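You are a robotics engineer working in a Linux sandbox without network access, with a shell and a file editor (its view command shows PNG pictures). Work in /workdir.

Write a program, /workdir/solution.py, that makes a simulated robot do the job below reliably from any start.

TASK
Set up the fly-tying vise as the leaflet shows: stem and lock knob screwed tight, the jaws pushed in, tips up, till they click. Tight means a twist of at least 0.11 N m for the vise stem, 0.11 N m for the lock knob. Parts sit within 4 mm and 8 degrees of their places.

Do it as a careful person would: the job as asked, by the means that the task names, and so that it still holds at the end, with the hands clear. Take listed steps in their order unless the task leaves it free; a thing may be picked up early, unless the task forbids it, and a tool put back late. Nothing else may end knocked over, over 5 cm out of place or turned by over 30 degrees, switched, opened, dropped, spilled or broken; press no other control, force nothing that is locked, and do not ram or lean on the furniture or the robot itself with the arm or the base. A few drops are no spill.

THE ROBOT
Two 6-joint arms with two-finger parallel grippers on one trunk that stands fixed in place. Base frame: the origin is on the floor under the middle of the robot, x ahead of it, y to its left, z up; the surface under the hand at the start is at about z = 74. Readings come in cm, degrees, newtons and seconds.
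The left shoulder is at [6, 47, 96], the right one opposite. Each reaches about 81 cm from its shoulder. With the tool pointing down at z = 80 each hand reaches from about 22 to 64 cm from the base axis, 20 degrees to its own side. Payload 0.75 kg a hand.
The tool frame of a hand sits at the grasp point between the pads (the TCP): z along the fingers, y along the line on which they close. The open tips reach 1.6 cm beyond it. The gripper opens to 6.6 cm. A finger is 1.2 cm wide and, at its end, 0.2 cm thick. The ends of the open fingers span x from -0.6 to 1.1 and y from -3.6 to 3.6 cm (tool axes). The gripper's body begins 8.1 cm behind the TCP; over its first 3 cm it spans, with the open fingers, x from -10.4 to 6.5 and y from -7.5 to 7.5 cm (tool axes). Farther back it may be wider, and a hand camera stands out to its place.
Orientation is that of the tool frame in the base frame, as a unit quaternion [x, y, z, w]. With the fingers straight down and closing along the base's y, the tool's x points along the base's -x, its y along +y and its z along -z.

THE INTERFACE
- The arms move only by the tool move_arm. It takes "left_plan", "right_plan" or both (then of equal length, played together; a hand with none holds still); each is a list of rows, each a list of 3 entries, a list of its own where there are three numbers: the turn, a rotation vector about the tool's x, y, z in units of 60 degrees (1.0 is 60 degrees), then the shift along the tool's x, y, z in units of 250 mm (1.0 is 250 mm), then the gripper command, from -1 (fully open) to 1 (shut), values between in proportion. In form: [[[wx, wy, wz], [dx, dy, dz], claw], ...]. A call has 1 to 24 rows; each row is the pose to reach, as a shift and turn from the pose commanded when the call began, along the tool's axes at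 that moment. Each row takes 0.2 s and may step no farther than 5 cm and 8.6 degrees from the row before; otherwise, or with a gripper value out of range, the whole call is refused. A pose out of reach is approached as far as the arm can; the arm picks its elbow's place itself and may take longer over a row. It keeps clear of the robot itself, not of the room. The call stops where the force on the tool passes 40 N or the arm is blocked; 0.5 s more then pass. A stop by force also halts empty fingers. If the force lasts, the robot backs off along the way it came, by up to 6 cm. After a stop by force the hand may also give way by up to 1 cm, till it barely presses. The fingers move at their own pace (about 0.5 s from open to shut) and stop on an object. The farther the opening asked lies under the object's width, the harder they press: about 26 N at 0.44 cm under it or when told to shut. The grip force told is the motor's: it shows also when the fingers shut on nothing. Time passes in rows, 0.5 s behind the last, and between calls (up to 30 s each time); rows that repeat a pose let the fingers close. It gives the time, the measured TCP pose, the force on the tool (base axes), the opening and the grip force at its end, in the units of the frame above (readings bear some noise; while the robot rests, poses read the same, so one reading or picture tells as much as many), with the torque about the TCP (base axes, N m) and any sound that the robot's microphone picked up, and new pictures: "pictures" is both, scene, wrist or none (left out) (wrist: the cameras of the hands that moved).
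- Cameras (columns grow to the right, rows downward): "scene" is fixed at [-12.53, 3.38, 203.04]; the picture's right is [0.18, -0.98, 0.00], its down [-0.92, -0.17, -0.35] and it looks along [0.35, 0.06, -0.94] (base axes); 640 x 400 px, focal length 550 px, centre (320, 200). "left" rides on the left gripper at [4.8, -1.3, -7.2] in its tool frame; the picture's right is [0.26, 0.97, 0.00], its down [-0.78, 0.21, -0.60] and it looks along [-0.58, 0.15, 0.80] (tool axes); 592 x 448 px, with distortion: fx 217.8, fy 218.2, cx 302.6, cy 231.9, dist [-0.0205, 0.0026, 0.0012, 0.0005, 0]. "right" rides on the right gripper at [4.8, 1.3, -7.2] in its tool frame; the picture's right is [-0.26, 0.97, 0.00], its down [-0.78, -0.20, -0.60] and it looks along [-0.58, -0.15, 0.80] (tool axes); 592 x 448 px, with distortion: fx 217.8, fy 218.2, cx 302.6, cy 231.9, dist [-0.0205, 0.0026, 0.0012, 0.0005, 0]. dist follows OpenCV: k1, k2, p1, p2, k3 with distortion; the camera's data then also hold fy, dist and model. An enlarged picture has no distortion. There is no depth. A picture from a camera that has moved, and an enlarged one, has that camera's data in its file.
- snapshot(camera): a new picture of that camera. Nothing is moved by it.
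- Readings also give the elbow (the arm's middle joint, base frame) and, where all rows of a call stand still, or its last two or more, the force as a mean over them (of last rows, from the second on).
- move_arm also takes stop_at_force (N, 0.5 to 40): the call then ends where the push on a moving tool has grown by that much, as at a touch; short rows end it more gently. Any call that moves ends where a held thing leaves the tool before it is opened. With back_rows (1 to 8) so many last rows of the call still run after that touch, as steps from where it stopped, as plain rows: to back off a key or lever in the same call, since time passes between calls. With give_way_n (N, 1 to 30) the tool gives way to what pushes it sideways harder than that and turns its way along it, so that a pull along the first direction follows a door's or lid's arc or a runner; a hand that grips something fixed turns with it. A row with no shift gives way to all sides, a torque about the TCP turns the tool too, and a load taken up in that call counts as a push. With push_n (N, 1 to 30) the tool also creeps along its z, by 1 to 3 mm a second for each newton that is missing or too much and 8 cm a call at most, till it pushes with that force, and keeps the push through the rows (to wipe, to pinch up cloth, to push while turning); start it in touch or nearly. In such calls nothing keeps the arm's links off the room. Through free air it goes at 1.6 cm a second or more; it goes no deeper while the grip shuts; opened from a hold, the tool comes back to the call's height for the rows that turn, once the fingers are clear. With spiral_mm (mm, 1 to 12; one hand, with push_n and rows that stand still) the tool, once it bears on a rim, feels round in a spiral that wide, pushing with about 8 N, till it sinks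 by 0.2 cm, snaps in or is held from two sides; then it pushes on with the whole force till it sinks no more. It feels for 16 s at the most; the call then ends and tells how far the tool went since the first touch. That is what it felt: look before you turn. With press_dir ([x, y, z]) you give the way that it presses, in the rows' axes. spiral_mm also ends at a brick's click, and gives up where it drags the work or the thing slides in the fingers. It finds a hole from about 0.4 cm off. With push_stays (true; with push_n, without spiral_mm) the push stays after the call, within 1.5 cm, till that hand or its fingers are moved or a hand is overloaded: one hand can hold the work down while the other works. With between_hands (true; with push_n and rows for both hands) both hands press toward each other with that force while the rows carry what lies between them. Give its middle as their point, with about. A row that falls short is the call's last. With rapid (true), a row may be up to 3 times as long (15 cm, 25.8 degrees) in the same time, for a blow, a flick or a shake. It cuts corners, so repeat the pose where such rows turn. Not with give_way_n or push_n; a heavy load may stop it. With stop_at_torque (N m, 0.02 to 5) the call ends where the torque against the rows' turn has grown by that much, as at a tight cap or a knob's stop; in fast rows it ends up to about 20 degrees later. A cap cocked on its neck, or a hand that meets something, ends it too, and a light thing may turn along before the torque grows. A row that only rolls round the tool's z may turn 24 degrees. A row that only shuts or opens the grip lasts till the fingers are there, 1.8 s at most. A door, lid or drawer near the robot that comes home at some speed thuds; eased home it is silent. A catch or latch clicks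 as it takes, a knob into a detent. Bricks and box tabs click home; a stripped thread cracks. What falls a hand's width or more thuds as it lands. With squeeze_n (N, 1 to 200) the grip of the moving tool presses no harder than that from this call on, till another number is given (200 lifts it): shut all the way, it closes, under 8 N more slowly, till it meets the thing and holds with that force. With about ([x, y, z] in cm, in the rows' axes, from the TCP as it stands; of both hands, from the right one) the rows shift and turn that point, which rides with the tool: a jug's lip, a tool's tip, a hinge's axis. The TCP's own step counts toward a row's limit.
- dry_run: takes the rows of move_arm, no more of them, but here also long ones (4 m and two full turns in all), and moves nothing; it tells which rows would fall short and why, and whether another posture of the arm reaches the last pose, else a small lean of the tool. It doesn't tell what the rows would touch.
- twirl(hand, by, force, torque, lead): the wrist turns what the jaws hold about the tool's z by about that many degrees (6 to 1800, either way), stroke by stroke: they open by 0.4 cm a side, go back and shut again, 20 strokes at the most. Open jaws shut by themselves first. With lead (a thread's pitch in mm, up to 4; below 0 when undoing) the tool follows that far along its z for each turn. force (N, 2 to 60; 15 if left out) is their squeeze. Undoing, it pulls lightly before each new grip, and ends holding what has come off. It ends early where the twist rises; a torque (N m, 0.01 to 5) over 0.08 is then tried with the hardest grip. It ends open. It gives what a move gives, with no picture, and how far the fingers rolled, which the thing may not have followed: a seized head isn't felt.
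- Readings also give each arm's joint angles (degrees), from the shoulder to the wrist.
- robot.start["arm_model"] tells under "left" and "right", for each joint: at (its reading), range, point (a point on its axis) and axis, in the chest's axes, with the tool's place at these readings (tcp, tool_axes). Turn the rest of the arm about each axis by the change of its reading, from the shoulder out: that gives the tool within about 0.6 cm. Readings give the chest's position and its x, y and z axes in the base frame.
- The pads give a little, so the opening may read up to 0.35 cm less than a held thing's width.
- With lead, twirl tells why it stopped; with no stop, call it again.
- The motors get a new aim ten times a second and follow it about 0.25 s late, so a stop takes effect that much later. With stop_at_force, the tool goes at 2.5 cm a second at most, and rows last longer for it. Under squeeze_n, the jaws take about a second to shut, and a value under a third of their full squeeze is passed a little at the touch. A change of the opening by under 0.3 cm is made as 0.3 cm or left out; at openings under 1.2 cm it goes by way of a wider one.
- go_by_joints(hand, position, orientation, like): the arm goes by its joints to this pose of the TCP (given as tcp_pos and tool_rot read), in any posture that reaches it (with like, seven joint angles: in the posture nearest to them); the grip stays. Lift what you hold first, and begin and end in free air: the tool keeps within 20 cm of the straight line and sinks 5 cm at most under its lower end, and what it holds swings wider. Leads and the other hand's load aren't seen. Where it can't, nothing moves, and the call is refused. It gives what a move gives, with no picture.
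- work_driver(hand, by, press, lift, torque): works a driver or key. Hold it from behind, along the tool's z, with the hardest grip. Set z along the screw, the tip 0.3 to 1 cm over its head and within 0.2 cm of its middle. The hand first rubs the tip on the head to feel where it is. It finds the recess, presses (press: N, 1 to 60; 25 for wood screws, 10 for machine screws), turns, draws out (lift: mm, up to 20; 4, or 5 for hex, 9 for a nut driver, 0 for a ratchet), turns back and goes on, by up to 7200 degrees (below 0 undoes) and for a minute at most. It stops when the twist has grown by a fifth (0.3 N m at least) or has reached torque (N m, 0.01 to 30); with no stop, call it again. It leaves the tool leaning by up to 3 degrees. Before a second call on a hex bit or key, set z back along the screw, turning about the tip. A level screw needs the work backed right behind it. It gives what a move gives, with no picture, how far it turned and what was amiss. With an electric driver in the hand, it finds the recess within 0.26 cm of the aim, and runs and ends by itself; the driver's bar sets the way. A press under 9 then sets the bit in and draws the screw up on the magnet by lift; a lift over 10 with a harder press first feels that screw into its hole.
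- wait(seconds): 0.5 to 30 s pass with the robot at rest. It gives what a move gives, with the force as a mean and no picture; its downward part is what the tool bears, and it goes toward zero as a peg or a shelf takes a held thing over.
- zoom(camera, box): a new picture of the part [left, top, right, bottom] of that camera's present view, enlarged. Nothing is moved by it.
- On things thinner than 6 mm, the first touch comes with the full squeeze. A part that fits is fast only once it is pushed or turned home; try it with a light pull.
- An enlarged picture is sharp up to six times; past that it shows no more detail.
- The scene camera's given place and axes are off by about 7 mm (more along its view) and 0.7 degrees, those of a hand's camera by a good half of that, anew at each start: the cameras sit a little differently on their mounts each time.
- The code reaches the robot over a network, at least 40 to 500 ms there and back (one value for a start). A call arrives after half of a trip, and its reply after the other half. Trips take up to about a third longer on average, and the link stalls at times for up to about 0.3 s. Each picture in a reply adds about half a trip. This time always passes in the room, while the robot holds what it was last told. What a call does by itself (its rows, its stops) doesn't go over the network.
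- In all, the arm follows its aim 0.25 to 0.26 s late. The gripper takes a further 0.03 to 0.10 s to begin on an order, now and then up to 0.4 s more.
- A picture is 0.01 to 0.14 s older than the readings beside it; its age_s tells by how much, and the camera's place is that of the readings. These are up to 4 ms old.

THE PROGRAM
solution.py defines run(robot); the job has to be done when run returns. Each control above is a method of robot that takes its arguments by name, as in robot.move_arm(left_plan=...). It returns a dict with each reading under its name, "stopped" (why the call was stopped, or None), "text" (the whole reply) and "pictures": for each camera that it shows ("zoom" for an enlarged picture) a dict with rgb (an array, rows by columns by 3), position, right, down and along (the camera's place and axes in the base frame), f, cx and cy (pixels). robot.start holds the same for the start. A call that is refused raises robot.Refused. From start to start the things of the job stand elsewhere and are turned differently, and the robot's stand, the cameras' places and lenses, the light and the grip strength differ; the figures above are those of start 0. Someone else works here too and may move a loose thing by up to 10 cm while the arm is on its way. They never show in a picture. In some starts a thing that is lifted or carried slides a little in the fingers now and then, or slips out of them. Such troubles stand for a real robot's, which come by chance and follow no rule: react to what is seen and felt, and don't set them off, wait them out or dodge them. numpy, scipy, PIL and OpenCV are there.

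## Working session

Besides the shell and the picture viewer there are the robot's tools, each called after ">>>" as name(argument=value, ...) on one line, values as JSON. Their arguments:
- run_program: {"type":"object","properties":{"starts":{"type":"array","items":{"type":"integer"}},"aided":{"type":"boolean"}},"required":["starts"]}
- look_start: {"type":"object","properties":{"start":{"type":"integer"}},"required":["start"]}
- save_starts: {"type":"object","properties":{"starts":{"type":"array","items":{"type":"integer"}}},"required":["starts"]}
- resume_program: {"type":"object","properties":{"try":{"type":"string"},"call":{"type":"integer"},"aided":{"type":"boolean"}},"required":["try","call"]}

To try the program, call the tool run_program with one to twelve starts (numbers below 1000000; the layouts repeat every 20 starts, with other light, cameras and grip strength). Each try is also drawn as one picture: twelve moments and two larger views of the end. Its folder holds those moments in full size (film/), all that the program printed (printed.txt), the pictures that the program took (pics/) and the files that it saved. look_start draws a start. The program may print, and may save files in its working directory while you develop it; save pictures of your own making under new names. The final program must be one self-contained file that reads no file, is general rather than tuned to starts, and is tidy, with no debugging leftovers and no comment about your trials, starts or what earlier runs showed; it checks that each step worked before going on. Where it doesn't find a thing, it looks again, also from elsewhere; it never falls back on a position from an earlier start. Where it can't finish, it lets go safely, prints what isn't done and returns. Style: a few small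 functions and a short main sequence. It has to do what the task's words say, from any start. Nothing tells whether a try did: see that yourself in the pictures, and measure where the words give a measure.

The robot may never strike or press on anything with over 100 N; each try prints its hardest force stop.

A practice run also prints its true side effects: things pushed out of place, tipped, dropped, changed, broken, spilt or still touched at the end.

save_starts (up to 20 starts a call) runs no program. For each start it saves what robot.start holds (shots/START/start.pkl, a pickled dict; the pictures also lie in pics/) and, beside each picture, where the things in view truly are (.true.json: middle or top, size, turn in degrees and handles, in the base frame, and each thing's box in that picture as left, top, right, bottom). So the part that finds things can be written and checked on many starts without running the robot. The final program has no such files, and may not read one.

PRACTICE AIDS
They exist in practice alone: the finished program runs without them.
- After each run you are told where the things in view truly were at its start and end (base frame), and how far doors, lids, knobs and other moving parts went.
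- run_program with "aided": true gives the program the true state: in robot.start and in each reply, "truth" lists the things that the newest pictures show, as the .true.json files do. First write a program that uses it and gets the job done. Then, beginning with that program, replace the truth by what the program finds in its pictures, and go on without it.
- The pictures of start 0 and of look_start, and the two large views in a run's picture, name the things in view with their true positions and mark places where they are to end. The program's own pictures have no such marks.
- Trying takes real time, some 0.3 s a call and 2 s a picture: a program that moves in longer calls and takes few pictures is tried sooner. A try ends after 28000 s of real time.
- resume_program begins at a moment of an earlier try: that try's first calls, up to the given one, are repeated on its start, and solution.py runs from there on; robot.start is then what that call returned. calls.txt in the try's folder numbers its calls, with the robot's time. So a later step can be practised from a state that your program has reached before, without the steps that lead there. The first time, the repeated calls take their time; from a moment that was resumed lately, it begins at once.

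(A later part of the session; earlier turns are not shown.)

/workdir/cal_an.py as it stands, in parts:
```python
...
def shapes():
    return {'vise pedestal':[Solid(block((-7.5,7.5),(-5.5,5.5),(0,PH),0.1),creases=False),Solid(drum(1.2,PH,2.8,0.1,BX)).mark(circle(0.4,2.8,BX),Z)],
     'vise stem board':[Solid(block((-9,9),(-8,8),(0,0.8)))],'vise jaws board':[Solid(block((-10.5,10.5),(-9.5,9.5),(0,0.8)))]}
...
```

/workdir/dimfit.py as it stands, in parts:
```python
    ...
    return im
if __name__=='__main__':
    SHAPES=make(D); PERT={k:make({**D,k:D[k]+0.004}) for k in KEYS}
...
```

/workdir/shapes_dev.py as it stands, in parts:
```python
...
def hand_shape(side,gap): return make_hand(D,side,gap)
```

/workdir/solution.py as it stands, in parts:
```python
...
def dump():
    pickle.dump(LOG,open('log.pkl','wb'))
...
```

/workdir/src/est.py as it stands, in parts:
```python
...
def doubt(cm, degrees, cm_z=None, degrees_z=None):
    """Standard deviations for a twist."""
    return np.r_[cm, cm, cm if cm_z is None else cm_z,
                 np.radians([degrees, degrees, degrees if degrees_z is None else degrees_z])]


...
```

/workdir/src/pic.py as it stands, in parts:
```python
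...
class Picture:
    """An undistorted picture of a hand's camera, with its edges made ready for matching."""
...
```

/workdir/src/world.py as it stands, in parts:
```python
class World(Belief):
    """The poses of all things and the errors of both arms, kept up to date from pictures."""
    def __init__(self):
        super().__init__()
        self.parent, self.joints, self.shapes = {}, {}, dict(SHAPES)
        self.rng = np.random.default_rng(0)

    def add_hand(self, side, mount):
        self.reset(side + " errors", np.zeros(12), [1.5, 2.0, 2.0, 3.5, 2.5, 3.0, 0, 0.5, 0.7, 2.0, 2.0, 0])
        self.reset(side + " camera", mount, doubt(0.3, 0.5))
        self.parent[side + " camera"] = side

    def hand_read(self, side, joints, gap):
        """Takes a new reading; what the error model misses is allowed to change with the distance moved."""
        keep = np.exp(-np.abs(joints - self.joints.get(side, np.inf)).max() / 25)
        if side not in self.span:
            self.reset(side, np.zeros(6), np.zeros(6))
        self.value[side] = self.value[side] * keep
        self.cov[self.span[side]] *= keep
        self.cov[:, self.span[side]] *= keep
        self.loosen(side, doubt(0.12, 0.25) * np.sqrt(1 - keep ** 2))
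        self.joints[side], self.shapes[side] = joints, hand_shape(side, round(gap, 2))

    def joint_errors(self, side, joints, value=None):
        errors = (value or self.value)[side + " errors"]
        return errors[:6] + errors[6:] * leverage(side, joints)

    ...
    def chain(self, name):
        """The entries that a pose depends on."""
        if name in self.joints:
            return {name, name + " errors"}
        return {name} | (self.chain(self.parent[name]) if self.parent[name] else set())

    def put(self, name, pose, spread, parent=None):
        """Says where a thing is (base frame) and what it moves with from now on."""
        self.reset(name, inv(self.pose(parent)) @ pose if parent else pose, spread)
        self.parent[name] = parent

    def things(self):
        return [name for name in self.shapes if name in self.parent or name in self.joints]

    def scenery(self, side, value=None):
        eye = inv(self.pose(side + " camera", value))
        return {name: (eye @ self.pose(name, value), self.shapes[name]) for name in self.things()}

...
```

```bash
cd /workdir; cat > src/head.py <<'E'
"""Sets up the fly-tying vise with two soft arms, guided by models of the parts fitted to the hand cameras' pictures."""

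import copy
import functools
import itertools

import cv2
import numpy as np
from numpy.linalg import inv, norm
from scipy.spatial import ConvexHull
from scipy.spatial.transform import Rotation


class Trouble(Exception):
    """A step did not work out."""


E
cat > src/geo.py <<'E'
# ---------------------------------------------------------------- geometry (cm, degrees, 4x4 poses)

X, Y, Z = np.eye(3)


def unit(v):
    return np.asarray(v, float) / norm(v)


def frame(position, axes=np.eye(3)):
    pose = np.eye(4)
    pose[:3, :3], pose[:3, 3] = axes, position
    return pose


def shift(x=0.0, y=0.0, z=0.0):
    return frame([x, y, z])


def turn(axis, degrees):
    return frame(np.zeros(3), Rotation.from_rotvec(unit(axis) * np.radians(degrees)).as_matrix())


def aligning(a, b):
    """The least turn that takes direction a to direction b."""
    return frame(np.zeros(3), Rotation.align_vectors([b], [a])[0].as_matrix())


def apply(pose, points):
    return np.asarray(points) @ pose[:3, :3].T + pose[:3, 3]


def nudge(pose, twist):
    """A pose shifted by twist[:3] and turned about its own origin by twist[3:] (radians)."""
    return frame(pose[:3, 3] + twist[:3], Rotation.from_rotvec(twist[3:]).as_matrix() @ pose[:3, :3])


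def offset(start, goal):
    """The twist that nudges start onto goal."""
    return np.r_[goal[:3, 3] - start[:3, 3], Rotation.from_matrix(goal[:3, :3] @ start[:3, :3].T).as_rotvec()]


def heading(v):
    return np.degrees(np.arctan2(v[1], v[0]))


def angle(a, b):
    return np.degrees(np.arccos(np.clip(unit(a) @ unit(b), -1, 1)))


def wrap(degrees, period=360.0):
    return (degrees + period / 2) % period - period / 2


def circle(radius, z, x=0.0, sides=28):
    a = np.arange(sides) * 2 * np.pi / sides
    radius *= 1 + 3.3 / sides ** 2
    return np.c_[x + radius * np.cos(a), radius * np.sin(a), np.full(sides, z)]


def square(half, z):
    return np.array([[half, half, z], [-half, half, z], [-half, -half, z], [half, -half, z]])


def drum(radius, low, high, chamfer=0.0, x=0.0):
    """The corners of an upright cylinder with chamfered rims."""
    rings = {(radius - chamfer, low), (radius, low + chamfer), (radius, high - chamfer), (radius - chamfer, high)}
    return np.vstack([circle(r, z, x) for r, z in sorted(rings)])


def rod(start, end, radius):
    axis = np.subtract(end, start)
    return apply(frame(start) @ aligning(Z, axis), np.vstack([circle(radius, z, sides=14) for z in (0, norm(axis))]))


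def block(xs, ys, zs, bevel=0.0):
    """The corners of a box with bevelled edges."""
    corners = np.array(list(itertools.product(xs, ys, zs)), float)
    inward = np.sign(corners.mean(0) - corners) * bevel
    return np.unique(np.vstack([corners + inward * (1 - axis) for axis in np.eye(3)]), axis=0)


def mirrored(corners):
    return np.vstack([corners, np.multiply(corners, [1, -1, 1])])


class Solid:
    """A convex piece. It hides things and blocks the hand; if it has a paint, its edges are sought in pictures."""

    def __init__(self, points, paint=None, creases=True):
        self.points, self.paint, self.hull = np.asarray(points, float), paint, ConvexHull(points)
        self.planes = np.unique(self.hull.equations.round(4), axis=0)
        self.centre = (self.points.min(0) + self.points.max(0)) / 2
        self.radius = norm(self.points - self.centre, axis=1).max()
        face, corner = np.divmod(np.arange(self.hull.neighbors.size), 3)
        other = self.hull.neighbors.ravel()
        normals = self.hull.equations[face, :3], self.hull.equations[other, :3]
        ends = [self.points[self.hull.simplices[face, (corner + k) % 3]] for k in (1, 2)]
        bend = (normals[0] * normals[1]).sum(1)
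        real = (face < other) & (bend < 0.9999)
        self.edges = np.stack([*ends, *normals], axis=1)[real]
        self.sharp = (bend[real] < 0.85) & creases

    def mark(self, line, normal):
        """Adds a closed line drawn on one face, such as the rim of a hole."""
        normals = np.tile(normal, (len(line), 1))
        self.edges = np.concatenate([self.edges, np.stack([line, np.roll(line, 1, 0), normals, normals], axis=1)])
        self.sharp = np.r_[self.sharp, np.ones(len(line), bool)]
        return self

    @functools.cached_property
    def cloud(self):
        """Points spread over the surface."""
        spacing = 0.6 if self.paint else 1.3
        n = int(2 * self.radius / spacing) + 1
        weights = np.array([(i, j, n - i - j) for i in range(n + 1) for j in range(n + 1 - i)]) / n
        points = np.vstack([self.points, *(weights @ self.points[self.hull.simplices])])
        return points[np.unique(np.round(points / spacing) @ [1, 1e3, 1e6], return_index=True)[1]]

    def gap(self, points):
        return (points @ self.planes[:, :3].T + self.planes[:, 3]).max(-1)

    def hides(self, eye, points):
        """Which of the points lie behind this solid as seen from the eye."""
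        rays, middle = points - eye, self.centre - eye
        along = np.clip(rays @ middle / (rays * rays).sum(1), 0, 1)
        near = norm(rays * along[:, None] - middle, axis=1) < self.radius
        slope = rays[near] @ self.planes[:, :3].T + 1e-12
        meet = -(self.planes[:, :3] @ eye + self.planes[:, 3] + 0.015) / slope
        near[near] = np.where(slope < 0, meet, 0).max(1, initial=0) < np.where(slope > 0, meet, 1).min(1, initial=1)
        return near


def cloud(solids):
    return np.vstack([solid.cloud for solid in solids])


def clearance(points, obstacles, most=3.0):
    """The least distance from the points to the obstacles, a list of poses with their solids."""
    for pose, solids in obstacles:
        local = apply(inv(pose), points)
        low, high = local.min(0) - most, local.max(0) + most
        for solid in solids:
            first, last = solid.hull.min_bound, solid.hull.max_bound
            if (first < high).all() and (last > low).all():
                near = local[((local > first - most) & (local < last + most)).all(1)]
                most = min(most, solid.gap(near).min(initial=most))
    return most


E
cat > src/shapes.py <<'E'
# ---------------------------------------------------------------- the things and the hands

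TABLE_HEIGHT, BOARD, PLATE = 74.0, 0.8, 1.65


def tube(radius, bore, height, paint):
    return Solid(drum(radius, 0, height, 0.05), paint, False).mark(circle(bore, height), Z).mark(circle(bore, 0), -Z)


def part_shapes():
    """Parts that go on the stem have its axis as their z and point along x. The first solid is the one looked for."""
    level = shift(z=1.1) @ turn(Y, 90)
    return {
        "table": [Solid(block((18, 110), (-70, 90), (-5, 0))), Solid(block((-20, 19), (-70, 70), (0, 10)))],
        "pedestal": [Solid(block((-3.5, 11.5), (-5.5, 5.5), (0.04, PLATE), 0.32), "green", False),
                     Solid(drum(1.38, 1.45, 2.8, 0.12), "steel").mark(circle(0.38, 2.8), Z)],
        "stem board": [Solid(block((-9, 9), (-8, 8), (0, 0.73)), "brown"),
                       Solid(drum(1.37, 0.73, 2) + [5, 4, 0], "brown")],
        "jaws board": [Solid(block((-10.5, 10.5), (-9.5, 9.5), (0, 0.73)), "brown")],
        "leaflet": [Solid(mirrored([(0, 21, 0.6), (0.4, 21, 0), (14.9, 21, 26.5), (15.3, 21, 26.3)]), "white", False)],
        "stem": [Solid(drum(0.6, 2.8, 14.6), "steel"), Solid(drum(1.02, 1, 2.8), "steel"),
                 Solid(drum(0.39, 0, 1, 0.07), "steel", False), Solid(drum(0.28, 16.6, 17.6, 0.07), "steel", False),
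                 Solid(np.vstack([square(0.4, 14.6), square(0.4, 16.5), square(0.3, 16.6)]), "steel")],
        "dish": [Solid(drum(3.2, 0, 1.36, x=5.4), "white").mark(circle(2.9, 1.36, 5.4), Z),
                 tube(1.1, 0.62, 2, "white"), Solid(block((1, 2.2), (-0.6, 0.6), (0, 0.9)), "white")],
        "sleeve": [tube(0.9, 0.72, 6.5, "brass")],
        "cradle": [tube(1.09, 0.72, 2, "black"), Solid(rod((1.1, 0, 1.1), (12.6, 0, 1.1), 0.17), "steel", False),
                   *[Solid(rod((13, 0, 3.7), end, 0.18), "steel", False)
                     for end in ((13, 0, 1.5), (13, 1, 4.65), (13, -1, 4.65))]],
        "head": [Solid(block((1.17, 3.58), (-1.08, 1.08), (0.02, 2.18)), "blue").mark(apply(level, square(0.43, 3.58)), X),
                 Solid(block((-1.17, 1.17), (-1.17, 1.17), (0, 2.2)), "blue")
                 .mark(square(0.44, 2.2), Z).mark(square(0.44, 0), -Z),
                 Solid(apply(level, drum(0.8, -2.4, -1, 0.08)), "brass", False),
                 Solid(rod((-2.95, -0.2, 1.1), (-2.95, -3.4, 1.1), 0.22), "steel", False),
                 Solid(rod((-3.1, -3.4, 1.1), (-4.3, -3.4, 1.1), 0.42), "black", False)],
        "knob": [Solid(drum(1.19, 0.52, 1.5, 0.08), "brass", False).mark(circle(0.29, 1.5), Z),
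                 Solid(drum(0.79, 0, 0.52), "brass").mark(circle(0.29, 0), -Z)],
        "jaws": [Solid(block((2, 5.82), (-0.76, 0.76), (-0.77, 0.77), 0.08), "black", False),
                 Solid(block((0, 2), (-0.4, 0.4), (-0.4, 0.4)), "steel"),
                 Solid(mirrored([(2.75, 0.3, 0.77), (5.3, 0.3, 0.77), (2.75, 0.3, 1.15), (5.3, 0.3, 1.3)]), "brass"),
                 Solid(mirrored([(5.82, 0.6, -0.6), (5.82, 0.6, 0.72), (7.3, 0.45, 0.3), (9.2, 0.13, 1.73),
                                 (9.2, 0.13, 2.02)]), "steel", False)]}


SHAPES = part_shapes()
HAND_BODY = [Solid(block((-2.7, 3.3), (-7.6, 7.6), (-11.5, -8))), Solid(block((-3, 3), (-3.5, 3.5), (-24, -11.5))),
             Solid(mirrored([(-10.6, 2.4, -9.8), (-10, 2.4, -14.6), (-6, 2.4, -8.7), (-2.7, 2.4, -11), (-2.7, 2.4, -14)])),
             Solid(mirrored([(3.3, 2.3, -7.4), (3.3, 2.3, -9), (5.6, 2.3, -9.2), (6.7, 2.3, -7.9), (5.6, 2.3, -6.9)]))]


@functools.lru_cache(200)
def fingers(gap):
    tip = [(x, y, 1.6) for x in (-0.2, 0.8) for y in (0.03, 0.2)]
    root = [(-2.25, 0.58, -4.5), (-2.25, 2.6, -4.5), (2.15, 0.58, -4.5), (2.15, 2.6, -4.5)]
    pieces = (np.array(tip + root), "black"), (block((-2.7, 3.1), (0.55, 3.3), (-8.2, -4), 0.5), None)
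    return [Solid((points + [0, gap / 2, 0]) * [1, s, 1], paint, False) for points, paint in pieces for s in (1, -1)]


@functools.lru_cache(200)
def hand_cloud(gap):
    return cloud(fingers(gap) + HAND_BODY)


E
cat > src/kin.py <<'E'
# ---------------------------------------------------------------- the arms' kinematics

UPPER_ARM, FOREARM, HAND, ELBOW_SET = 30.594, 30.0, 20.0, 11.31
HANDED = {"left": -1, "right": 1}
LOWEST, HIGHEST = np.array([-80, -95, 22, -172, 12, -172]), np.array([110, 66, 168, 172, 120, 172])


def spin(axis, degrees):
    """Turn matrices about the y (1) or z (2) axis for any array of angles."""
    cos, sin = np.cos(np.radians(degrees)), np.sin(np.radians(degrees))
    a, b = (axis + 1) % 3, (axis + 2) % 3
    matrix = np.zeros(np.shape(cos) + (3, 3))
    matrix[..., axis, axis], matrix[..., a, a], matrix[..., b, b] = 1, cos, cos
    matrix[..., a, b], matrix[..., b, a] = -sin, sin
    return matrix


def shoulder(side):
    return np.array([6.0, -47.0 * HANDED[side], 96.0])


def hand_pose(side, joints):
    """The tool poses for joint angles (..., 6)."""
    q, sign = np.moveaxis(joints, -1, 0), HANDED[side]
    waist = spin(2, sign * q[0])
    upper, fore = waist @ spin(1, q[1] + ELBOW_SET), waist @ spin(1, q[1] + q[2])
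    pose = np.zeros(np.shape(q[0]) + (4, 4))
    pose[..., :3, :3], pose[..., 3, 3] = fore @ spin(2, sign * q[3]) @ spin(1, q[4]) @ spin(2, sign * q[5]), 1
    pose[..., :3, 3] = shoulder(side) + UPPER_ARM * upper[..., 2] + FOREARM * fore[..., 2] + HAND * pose[..., :3, 2]
    return pose


def joint_angles(side, poses):
    """The joint angles for tool poses (..., 4, 4), with the elbow up and the wrist always bent the same way."""
    sign, out = HANDED[side], np.moveaxis(poses[..., :3, 3] - HAND * poses[..., :3, 2] - shoulder(side), -1, 0)
    span, pitch = norm(out, axis=0), np.degrees(np.arctan2(np.hypot(out[0], out[1]), out[2]))
    at_shoulder, at_wrist = [np.degrees(np.arccos(np.clip((a * a + span ** 2 - b * b) / (2 * a * span), -1, 1)))
                             for a, b in ((UPPER_ARM, FOREARM), (FOREARM, UPPER_ARM))]
    rest = np.swapaxes(spin(2, heading(out)) @ spin(1, pitch + at_wrist), -1, -2) @ poses[..., :3, :3]
    return np.stack([sign * heading(out), pitch - at_shoulder - ELBOW_SET, at_shoulder + at_wrist + ELBOW_SET,
                     sign * heading([rest[..., 0, 2], rest[..., 1, 2]]),
                     np.degrees(np.arccos(np.clip(rest[..., 2, 2], -1, 1))),
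                     sign * heading([-rest[..., 2, 0], rest[..., 2, 1]])], axis=-1)


def neighbours(side, joints):
    """The tool pose, and the six poses with one joint turned by a tenth of a degree."""
    return hand_pose(side, joints[..., None, :] + np.vstack([np.zeros(6), np.eye(6) * 0.1]))


def leverage(side, joints):
    """How far the hand's weight sinks for a turn of each joint, in half metres a radian."""
    poses = neighbours(side, joints)
    heights = poses[..., 2, 3] - 11 * poses[..., 2, 2]
    return (heights[..., :1] - heights[..., 1:]) / np.radians(0.1) / 50


def sharpened(side, joints, pose):
    """Rounded joint readings, made finer by the tool pose read with them."""
    here, *others = neighbours(side, joints)
    weights = np.repeat([6, 30], 3)
    slopes = np.array([offset(here, other) * weights for other in others]) / 0.1
    return joints + np.linalg.solve(slopes @ slopes.T + np.eye(6), slopes @ (offset(here, pose) * weights))


def strain(joints):
    """How awkward postures are: it grows near the joints' limits and a straight wrist, and is endless beyond them."""
    room = np.minimum(joints - LOWEST, HIGHEST - joints)
    return np.where((room > 0).all(-1), np.exp(-np.abs(room) / 12).sum(-1), np.inf)


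E
python3 - <<'E'
import pickle
st=pickle.load(open('/workdir/shots/0/start.pkl','rb'))
for s in ('left','right'):
    print([ (j['range']) for j in st['arm_model'][s]['joints']] if 'joints' in st['arm_model'][s] else st['arm_model'][s])
print(st.keys(), st['pictures']['left'].keys())
E
```

```text
{'at': [41.63, 12.71, 0.0, 88.55, 0.06, 80.03, 41.4], 'range': [[-175.0, 175.0], [-104.0, 70.0], [0.0, 0.0], [2.0, 178.0], [-175.0, 175.0], [-105.0, 126.0], [-175.0, 175.0]], 'point': [[6.0, 47.0, -4.8], [6.0, 47.0, 0.0], [6.0, 47.0, 0.0], [15.27, 38.76, 27.96], [29.93, 25.72, 24.05], [37.26, 19.21, 22.1], [37.08, 19.36, 11.63]], 'axis': [[0.0, 0.0, -1.0], [0.6644, 0.7474, 0.0], [0.0, 0.0, 0.0], [0.6644, 0.7474, 0.0], [-0.733, 0.6516, 0.1952], [0.6642, 0.7475, -0.001], [0.0174, -0.0142, 0.9997]], 'slides': [False, False, False, False, False, False, False], 'tcp': [36.92, 19.49, 2.13], 'tool_axes': [[-0.9999, 0.003, 0.0167], [0.0032, 0.9999, 0.0141], [-0.0167, 0.0142, -0.9998]]}
{'at': [52.7, 20.4, 0.0, 65.31, 0.06, 95.61, 52.31], 'range': [[-175.0, 175.0], [-104.0, 70.0], [0.0, 0.0], [2.0, 178.0], [-175.0, 175.0], [-105.0, 126.0], [-175.0, 175.0]], 'point': [[6.0, -47.0, -4.81], [6.0, -47.0, 0.0], [6.0, -47.0, 0.0], [15.72, -34.24, 26.04], [27.8, -18.38, 27.54], [33.84, -10.44, 28.29], [33.69, -10.63, 17.82]], 'axis': [[0.0, 0.0, 1.0], [-0.7955, 0.6059, 0.0], [0.0, 0.0, 0.0], [-0.7955, 0.6059, 0.0], [0.6042, 0.7933, 0.0748], [-0.7956, 0.6059, 0.0011], [-0.0148, -0.0177, -0.9997]], 'slides': [False, False, False, False, False, False, False], 'tcp': [33.56, -10.8, 8.32], 'tool_axes': [[-0.9999, -0.0061, 0.0141], [-0.0064, 0.9998, -0.0176], [-0.014, -0.0177, -0.9997]]}
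dict_keys(['stopped', 'text', 'time_s', 'left_tcp_pos', 'left_tool_rot', 'left_contact_force', 'left_wrist_torque', 'left_finger_gap', 'left_grip_force', 'left_joint angles', 'left_elbow', 'right_tcp_pos', 'right_tool_rot', 'right_contact_force', 'right_wrist_torque', 'right_finger_gap', 'right_grip_force', 'right_joint angles', 'right_elbow', 'chest position', 'chest axes', 'pictures', 'arm_model']) dict_keys(['position', 'right', 'down', 'along', 'f', 'cx', 'cy', 'fy', 'dist', 'model', 'age_s', 'rgb'])
```

```bash
cd /workdir; cat > src/arm.py <<'E'
# ---------------------------------------------------------------- moving and looking

PLAY, SAG = np.array([0.3, 0.72, 0.48, 0.22, 0.15, 0.22]), np.array([0, 1.3, 0.9, 0, 0, 0])
PARKED, OPEN = np.array([10.0, -25, 110, 0, 85, 10]), 6.6


def read_pose(reply, side):
    return frame(reply[side + "_tcp_pos"], Rotation.from_quat(reply[side + "_tool_rot"]).as_matrix())


def camera_pose(data):
    return frame(data["position"], Rotation.from_matrix(np.c_[data["right"], data["down"], data["along"]]).as_matrix())


def pointing(azimuth, tilt):
    """The tool turned down and then tilted towards an azimuth, with its camera on the lower side."""
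    return turn(Z, azimuth) @ turn(Y, 180 - tilt)


def densified(path, step):
    pieces = [np.linspace(a, b, int(np.abs(b - a).max() / step) + 2)[1:] for a, b in zip(path, path[1:])]
    return np.vstack([path[0], *pieces])


def strides(poses):
    """The distances and angles from each pose to the next."""
    turns = Rotation.from_matrix(poses[:, :3, :3])
    return norm(np.diff(poses[:, :3, 3], axis=0), axis=1), np.degrees((turns[:-1].inv() * turns[1:]).magnitude())


class Arm:
    """One arm. Poses given to it are true ones: its errors, sag and friction are made up for."""

    def __init__(self, robot, world, side):
        self.robot, self.world, self.side, self.lens = robot, world, side, robot.start["pictures"][side]
        self.mount = inv(read_pose(robot.start, side)) @ camera_pose(self.lens)
        self.lag, self.claw = np.zeros(6), -1.0
        world.add_hand(side, self.mount)
        self.read(robot.start)
        self.aim = self.command_for(self.joints, self.lag)

    @property
    def pose(self):
        return self.world.pose(self.side)

    def read(self, reply):
        joints = np.delete(reply[self.side + "_joint angles"], 2)
        self.joints = sharpened(self.side, joints, read_pose(reply, self.side))
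        self.gap = reply[self.side + "_finger_gap"]
        self.world.hand_read(self.side, self.joints, self.gap)

    def command_for(self, joints, lag):
        return joints + lag - SAG * leverage(self.side, joints)

    def joints_for(self, poses):
        true = joint_angles(self.side, poses)
        return true - self.world.joint_errors(self.side, true)

    def rows(self, commands):
        steps = inv(hand_pose(self.side, self.aim)) @ hand_pose(self.side, commands)
        turns = Rotation.from_matrix(steps[:, :3, :3]).as_rotvec(degrees=True)
        return [[(t / 60).tolist(), (s / 25).tolist(), self.claw] for t, s in zip(turns, steps[:, :3, 3])]

    def play(self, commands, **options):
        reply = self.robot.move_arm(**{self.side + "_plan": self.rows(commands)}, pictures="none", **options)
        self.aim = commands[-1]
        self.read(reply)
        return reply

    def rest(self):
        """Takes it that the hand hangs free, so that what it is off its command is friction and sag alone."""
        self.lag = np.clip(self.aim - self.command_for(self.joints, 0), -PLAY, PLAY)
        self.aim = self.command_for(self.joints, self.lag)

    def commands(self, path, speed):
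        """Joint commands, one a row, that lead each joint by its friction along the path."""
        path, lags = densified(path, 0.2), [self.lag]
        for move in np.diff(path, axis=0):
            lags.append(np.clip(lags[-1] + 8 * move, -PLAY, PLAY))
        commands, self.lag = np.vstack([self.aim, self.command_for(path, np.array(lags))]), lags[-1]
        commands = densified(commands, 0.3)
        cm, degrees = strides(hand_pose(self.side, commands))
        effort = np.cumsum(np.maximum(cm / (speed / 5), degrees / min(7.5, speed)))
        return commands[1:][np.searchsorted(effort, np.linspace(0, effort[-1], int(effort[-1]) + 2)[1:])]

    def follow(self, path, speed=21, touching=False):
        commands = self.commands(path, speed)
        for part in np.array_split(commands, len(commands) // 24 + 1):
            reply = self.play(part)
            if reply["stopped"]:
                break
        if reply["stopped"] or not touching:
            self.rest()
        return reply

    def straight(self, start, goal):
        """The postures along a straight line near the present pose."""
        twist = offset(start, goal)
        shares = np.linspace(0, 1, int(norm(twist * np.repeat([1, 20], 3))) + 2)
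        return self.joints_for(np.array([nudge(start, s * twist - self.world.value[self.side]) for s in shares]))

    def slide(self, goal, speed=8, start=None):
        """Moves straight to a pose. With a start, the hand is in touch and its command goes on from there."""
        path = self.straight(self.pose if start is None else start, goal)
        if np.abs(np.diff(path, axis=0)).max() > 40:
            raise Trouble("the wrist is at the end of its travel")
        return self.follow(path, speed, touching=start is not None)

    def set_gap(self, gap, **options):
        self.claw = float(np.clip(1 - 2 * gap / OPEN, -1, 1))
        return self.play(self.aim[None], **options)

    def clearance(self, path, most=3.0):
        """How near the hand, its load and the forearm come to anything along a path of postures."""
        world, load = self.world, self.world.riders(self.side)
        points = np.vstack([hand_cloud(round(self.gap, 1))]
                           + [apply(inv(self.pose) @ world.pose(name), cloud(SHAPES[name])) for name in load])
        return self.room(hand_pose(self.side, path + world.joint_errors(self.side, path)), points, load, most)

    def room(self, poses, points, ignored=(), most=3.0):
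        obstacles = self.world.obstacles([self.side, *ignored])
        return clearance(np.vstack([apply(pose, points) for pose in poses]), obstacles, most)

    def travel(self, pose_or_joints):
        """Goes through free air by the joints, lifting and drawing in the arm as far as is needed."""
        goal = pose_or_joints if pose_or_joints.ndim == 1 else self.joints_for(pose_or_joints)
        wanted, routes = min(2.5, self.clearance(np.array([self.joints, goal])) - 0.3), []
        for lift, fold in (0, 0), (6, 0), (12, 0), (14, 10), (22, 5), (30, 20), (42, 20), (55, 35):
            ups = np.clip([self.joints, goal] + np.array([0, -lift, fold, 0, 0, 0]), LOWEST - 3, HIGHEST + 3)
            path = np.array([self.joints, *ups, goal])
            routes.append((self.clearance(densified(path, 2.5)), path))
            if routes[-1][0] >= wanted:
                break
        room, path = max(routes, key=lambda route: route[0])
        if room < min(wanted, 0):
            raise Trouble("there is no free way for the " + self.side + " arm")
        for _ in range(3):
            self.follow(path)
            path = np.array([self.joints, goal])
            if np.abs(path[0] - goal).max() < 1.5:
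                break

    def face(self, target, distance, tilts=(0, 15, 30, 45), azimuths=range(-90, 91, 15), rolls=(0,)):
        """Points the camera at a spot from a handy direction. Tells whether there was one."""
        ways = list(itertools.product(tilts, azimuths, rolls))
        poses = np.array([frame(target) @ pointing(a, t) @ turn(Z, r) @ shift(1, 0, 7 - distance) for t, a, r in ways])
        joints = self.joints_for(poses)
        cost = strain(joints) + np.abs(joints - self.joints).max(1) / 300 + [tilts.index(t) / 4 for t, _, _ in ways]
        for k in np.argsort(cost)[:min(25, np.isfinite(cost).sum())]:
            if self.clearance(joints[k][None]) > 2.5:
                self.travel(joints[k])
                return True
        return False

    def picture(self, points):
        """A picture enlarged to just take in the points."""
        lens, seen = self.lens, apply(inv(self.world.pose(self.side + " camera")), points)
        size = np.array(lens["rgb"].shape[1::-1])
        pixels = np.clip([lens["cx"], lens["cy"]] + lens["f"] * seen[:, :2] / np.maximum(seen[:, 2:], 1), 0, size)
        half = size / 2 * np.clip((np.ptp(pixels, axis=0) / size).max(), 0.18, 1)
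        middle = np.clip((pixels.min(0) + pixels.max(0)) / 2, half, size - half)
        box = np.r_[middle - half, middle + half].round().astype(int).tolist()
        data = self.robot.zoom(camera=self.side, box=box)["pictures"]["zoom"]
        self.joints = sharpened(self.side, self.joints, camera_pose(data) @ inv(self.mount))
        self.world.hand_read(self.side, self.joints, self.gap)
        return Picture(self.side, data)


E
python3 - <<'E'
s=open('/workdir/src/world.py').read()
s=s.replace('hand_shape(side, round(gap, 2))','fingers(round(gap, 2)) + HAND_BODY[:3]')
s=s.replace('''        self.rng = np.random.default_rng(0)
''','''        self.rng = np.random.default_rng(0)
        self.put("table", shift(z=TABLE_HEIGHT), doubt(0, 0, 0.2), None)
''')
s=s.replace('''    def scenery(''','''    def riders(self, name):
        """The things that move with this one."""
        return [other for other in self.things() if other != name and name in self.chain(other)]

    def obstacles(self, ignored):
        return [(self.pose(name), self.shapes[name]) for name in self.things() if name not in ignored]

    def scenery(''')
open('/workdir/src/world.py','w').write(s)
E
cat > build.py <<'E'
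import sys
# build.py [final | dev MAIN SECONDS]
PARTS='head geo shapes kin pic est world find arm plan job'.split()
import os
src=''.join(open(f'/workdir/src/{p}.py').read().rstrip('\n')+'\n\n\n' for p in PARTS if os.path.exists(f'/workdir/src/{p}.py')).rstrip('\n')+'\n'
if __name__=='__main__':
    if sys.argv[1]!='final':
        src+='\n\n'+open('/workdir/exp/devlib.py').read()+'\n\n'+open(sys.argv[2]).read()+f'''
_run=run
def run(robot):
    import faulthandler,traceback
    faulthandler.dump_traceback_later({int(sys.argv[3])}, exit=True)
    try: _run(Logged(robot))
    except Exception: traceback.print_exc(file=sys.stdout)
    print('wall',round(time.time()-T0),'cpu',round(time.process_time()))
'''
    open('/workdir/solution.py','w').write(src)
E
cat > exp/devlib.py <<'E'
import pickle, time, sys, os
np.set_printoptions(precision=2, suppress=True, linewidth=200)
T0=time.time(); CALLS=[0]; LAST={}
def log(*a): 
    with open('log.txt','a') as f: print('[%d %.0fs]'%(CALLS[0],LAST.get('time_s',0)),*a,file=f)
class Logged:
    def __init__(self,robot): self._r=robot; self.start=robot.start; self.Refused=robot.Refused; LAST.update(robot.start)
    def __getattr__(self,name):
        def call(**k):
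            CALLS[0]+=1
            r=getattr(self._r,name)(**k); LAST.update(r)
            if name not in('zoom',):
                known=('time_s','left_','right_','chest')
                extra=[l for l in r['text'].split('\n') if not l.startswith(known) and 'joints allow' not in l and not l.startswith('truth')]
                if r.get('stopped') or extra: log('   !',name,r.get('stopped'),extra)
            return r
        return call
E
cat > exp/survey.py <<'E'
def run(robot):
    world=World(); arms={s:Arm(robot,world,s) for s in HANDED}; data=[]
    def shot(a,pts):
        p=a.picture(pts); data.append((a.side,a.joints.copy(),a.gap,dict(rgb=p.rgb,f=p.f,cx=p.centre[0]+.5,cy=p.centre[1]+.5)))
    arms['right'].travel(PARKED)
    for side,spots in (('left',[(35,14),(50,14),(50,39),(35,39)]),('right',[(35,-20),(48,-20),(48,1),(35,1)])):
        a=arms[side]
        for k,(x,y) in enumerate(spots):
            ok=a.face(np.array([x,y,74.]),33)
            log(side,x,y,ok,a.joints,a.pose[:3,3],a.lag)
            if k==0: shot(a,apply(a.pose,block((-1.5,1.5),(-5,5),(-1.5,1.6))))
            shot(a,block((x-10,x+10),(y-16,y+16),(74,75)))
            if (x,y)==(50,14): shot(a,block((56,85),(-18,40),(74,100)))
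        a.travel(PARKED)
    pickle.dump(({s:a.mount for s,a in arms.items()},data),open('survey.pkl','wb'))
E
python3 build.py dev exp/survey.py 300; cat > fake.py <<'E'
# a kinematic stand-in for the robot, to catch plain errors before a real run
import pickle,sys,importlib.util,numpy as np,os
from scipy.spatial.transform import Rotation
spec=importlib.util.spec_from_file_location('sol','/workdir/solution.py'); S=importlib.util.module_from_spec(spec); sys.modules['sol']=S; spec.loader.exec_module(S)
class Fake:
    class Refused(Exception): pass
    def __init__(s,n):
        s.start=pickle.load(open(f'/workdir/shots/{n}/start.pkl','rb')); s.t=0
        s.H={h:S.read_pose(s.start,h) for h in S.HANDED}; s.gap={h:6.6 for h in S.HANDED}
        s.M={h:np.linalg.inv(s.H[h])@S.camera_pose(s.start['pictures'][h]) for h in S.HANDED}
    def reply(s):
        r=dict(stopped=None,text='',time_s=s.t)
        for h,H in s.H.items():
            r.update({h+'_tcp_pos':H[:3,3],h+'_tool_rot':Rotation.from_matrix(H[:3,:3]).as_quat(),h+'_joint angles':np.insert(S.joint_angles(h,H),2,0),h+'_finger_gap':s.gap[h],h+'_contact_force':np.zeros(3)})
        return r
    def move_arm(s,**k):
        for h in s.H:
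            rows=k.get(h+'_plan')
            if not rows: continue
            assert len(rows)<=24; prev=np.eye(4)
            for w,d,c in rows:
                T=S.frame(np.array(d)*25,Rotation.from_rotvec(np.array(w)*60,degrees=True).as_matrix()); o=S.offset(prev,T); prev=T
                assert np.linalg.norm(o[:3])<5 and np.degrees(np.linalg.norm(o[3:]))<8.6,o
            s.H[h]=s.H[h]@T; s.gap[h]=3.3*(1-c); s.t+=.2*len(rows)+.7
        return s.reply()
    def zoom(s,camera,box):
        C=s.H[camera]@s.M[camera]; k=592/(box[2]-box[0])
        return dict(pictures=dict(zoom=dict(rgb=np.zeros((448,592,3),np.uint8),f=217*k,cx=(302-box[0])*k,cy=(232-box[1])*k,position=C[:3,3],right=C[:3,0],down=C[:3,1],along=C[:3,2])))
if __name__=='__main__':
    os.makedirs('/tmp/fake',exist_ok=True); os.chdir('/tmp/fake'); open('log.txt','w'); S.run(Fake(int(sys.argv[1]))); print(open('log.txt').read())
E
timeout 100 python3 fake.py 0
```

```text
wall 1 cpu 1
[1 2s]    ! move_arm None ['']
[2 3s]    ! move_arm None ['']
[3 5s]    ! move_arm None ['']
[3 5s] left 35 14 True [49.65 15.15 81.84  0.01 83.36 34.07] [34.02 14.01 99.74] [ 0.08  0.06 -0.02 -0.22  0.    0.14]
[6 6s]    ! move_arm None ['']
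[6 6s] left 50 14 True [42.92 16.05 84.92 -7.82 66.85 30.13] [42.68 16.31 98.08] [ 0.01  0.1   0.   -0.04  0.01  0.05]
[9 8s]    ! move_arm None ['']
[9 8s] left 50 39 True [10.89 15.   79.61 -0.64 84.06 25.99] [ 49.18  38.92 101.02] [-0.3   0.18  0.15  0.22 -0.05 -0.22]
[11 9s]    ! move_arm None ['']
[11 9s] left 35 39 True [ 17.42 -11.59 113.9    0.16  77.41  47.25] [ 33.9   38.19 100.19] [-0.3  -0.22  0.35  0.06 -0.15 -0.22]
[13 11s]    ! move_arm None ['']
[14 14s]    ! move_arm None ['']
[14 14s] right 35 -20 True [ 42.69   6.57  93.14   0.68  79.88 -17.97] [ 34.58 -20.31 100.06] [ 0.13  0.2   0.33 -0.22 -0.02  0.22]
[17 15s]    ! move_arm None ['']
[17 15s] right 48 -20 True [32.47 27.18 62.45 -0.19 90.01  2.94] [ 47.52 -20.66 100.15] [ 0.02  0.46  0.22 -0.03  0.07  0.07]
[19 17s]    ! move_arm None ['']
[19 17s] right 48 1 True [49.96 31.94 57.7  -1.11 74.54  5.  ] [42.58 -4.05 99.24] [ 0.12  0.68  0.17 -0.22  0.13  0.18]
[21 19s]    ! move_arm None ['']
[21 19s] right 35 1 True [ 54.3   15.3   83.09   6.3   66.51 -22.96] [32.73 -6.35 99.78] [ 0.18  0.45  0.3  -0.22  0.    0.22]
[23 22s]    ! move_arm None ['']
```

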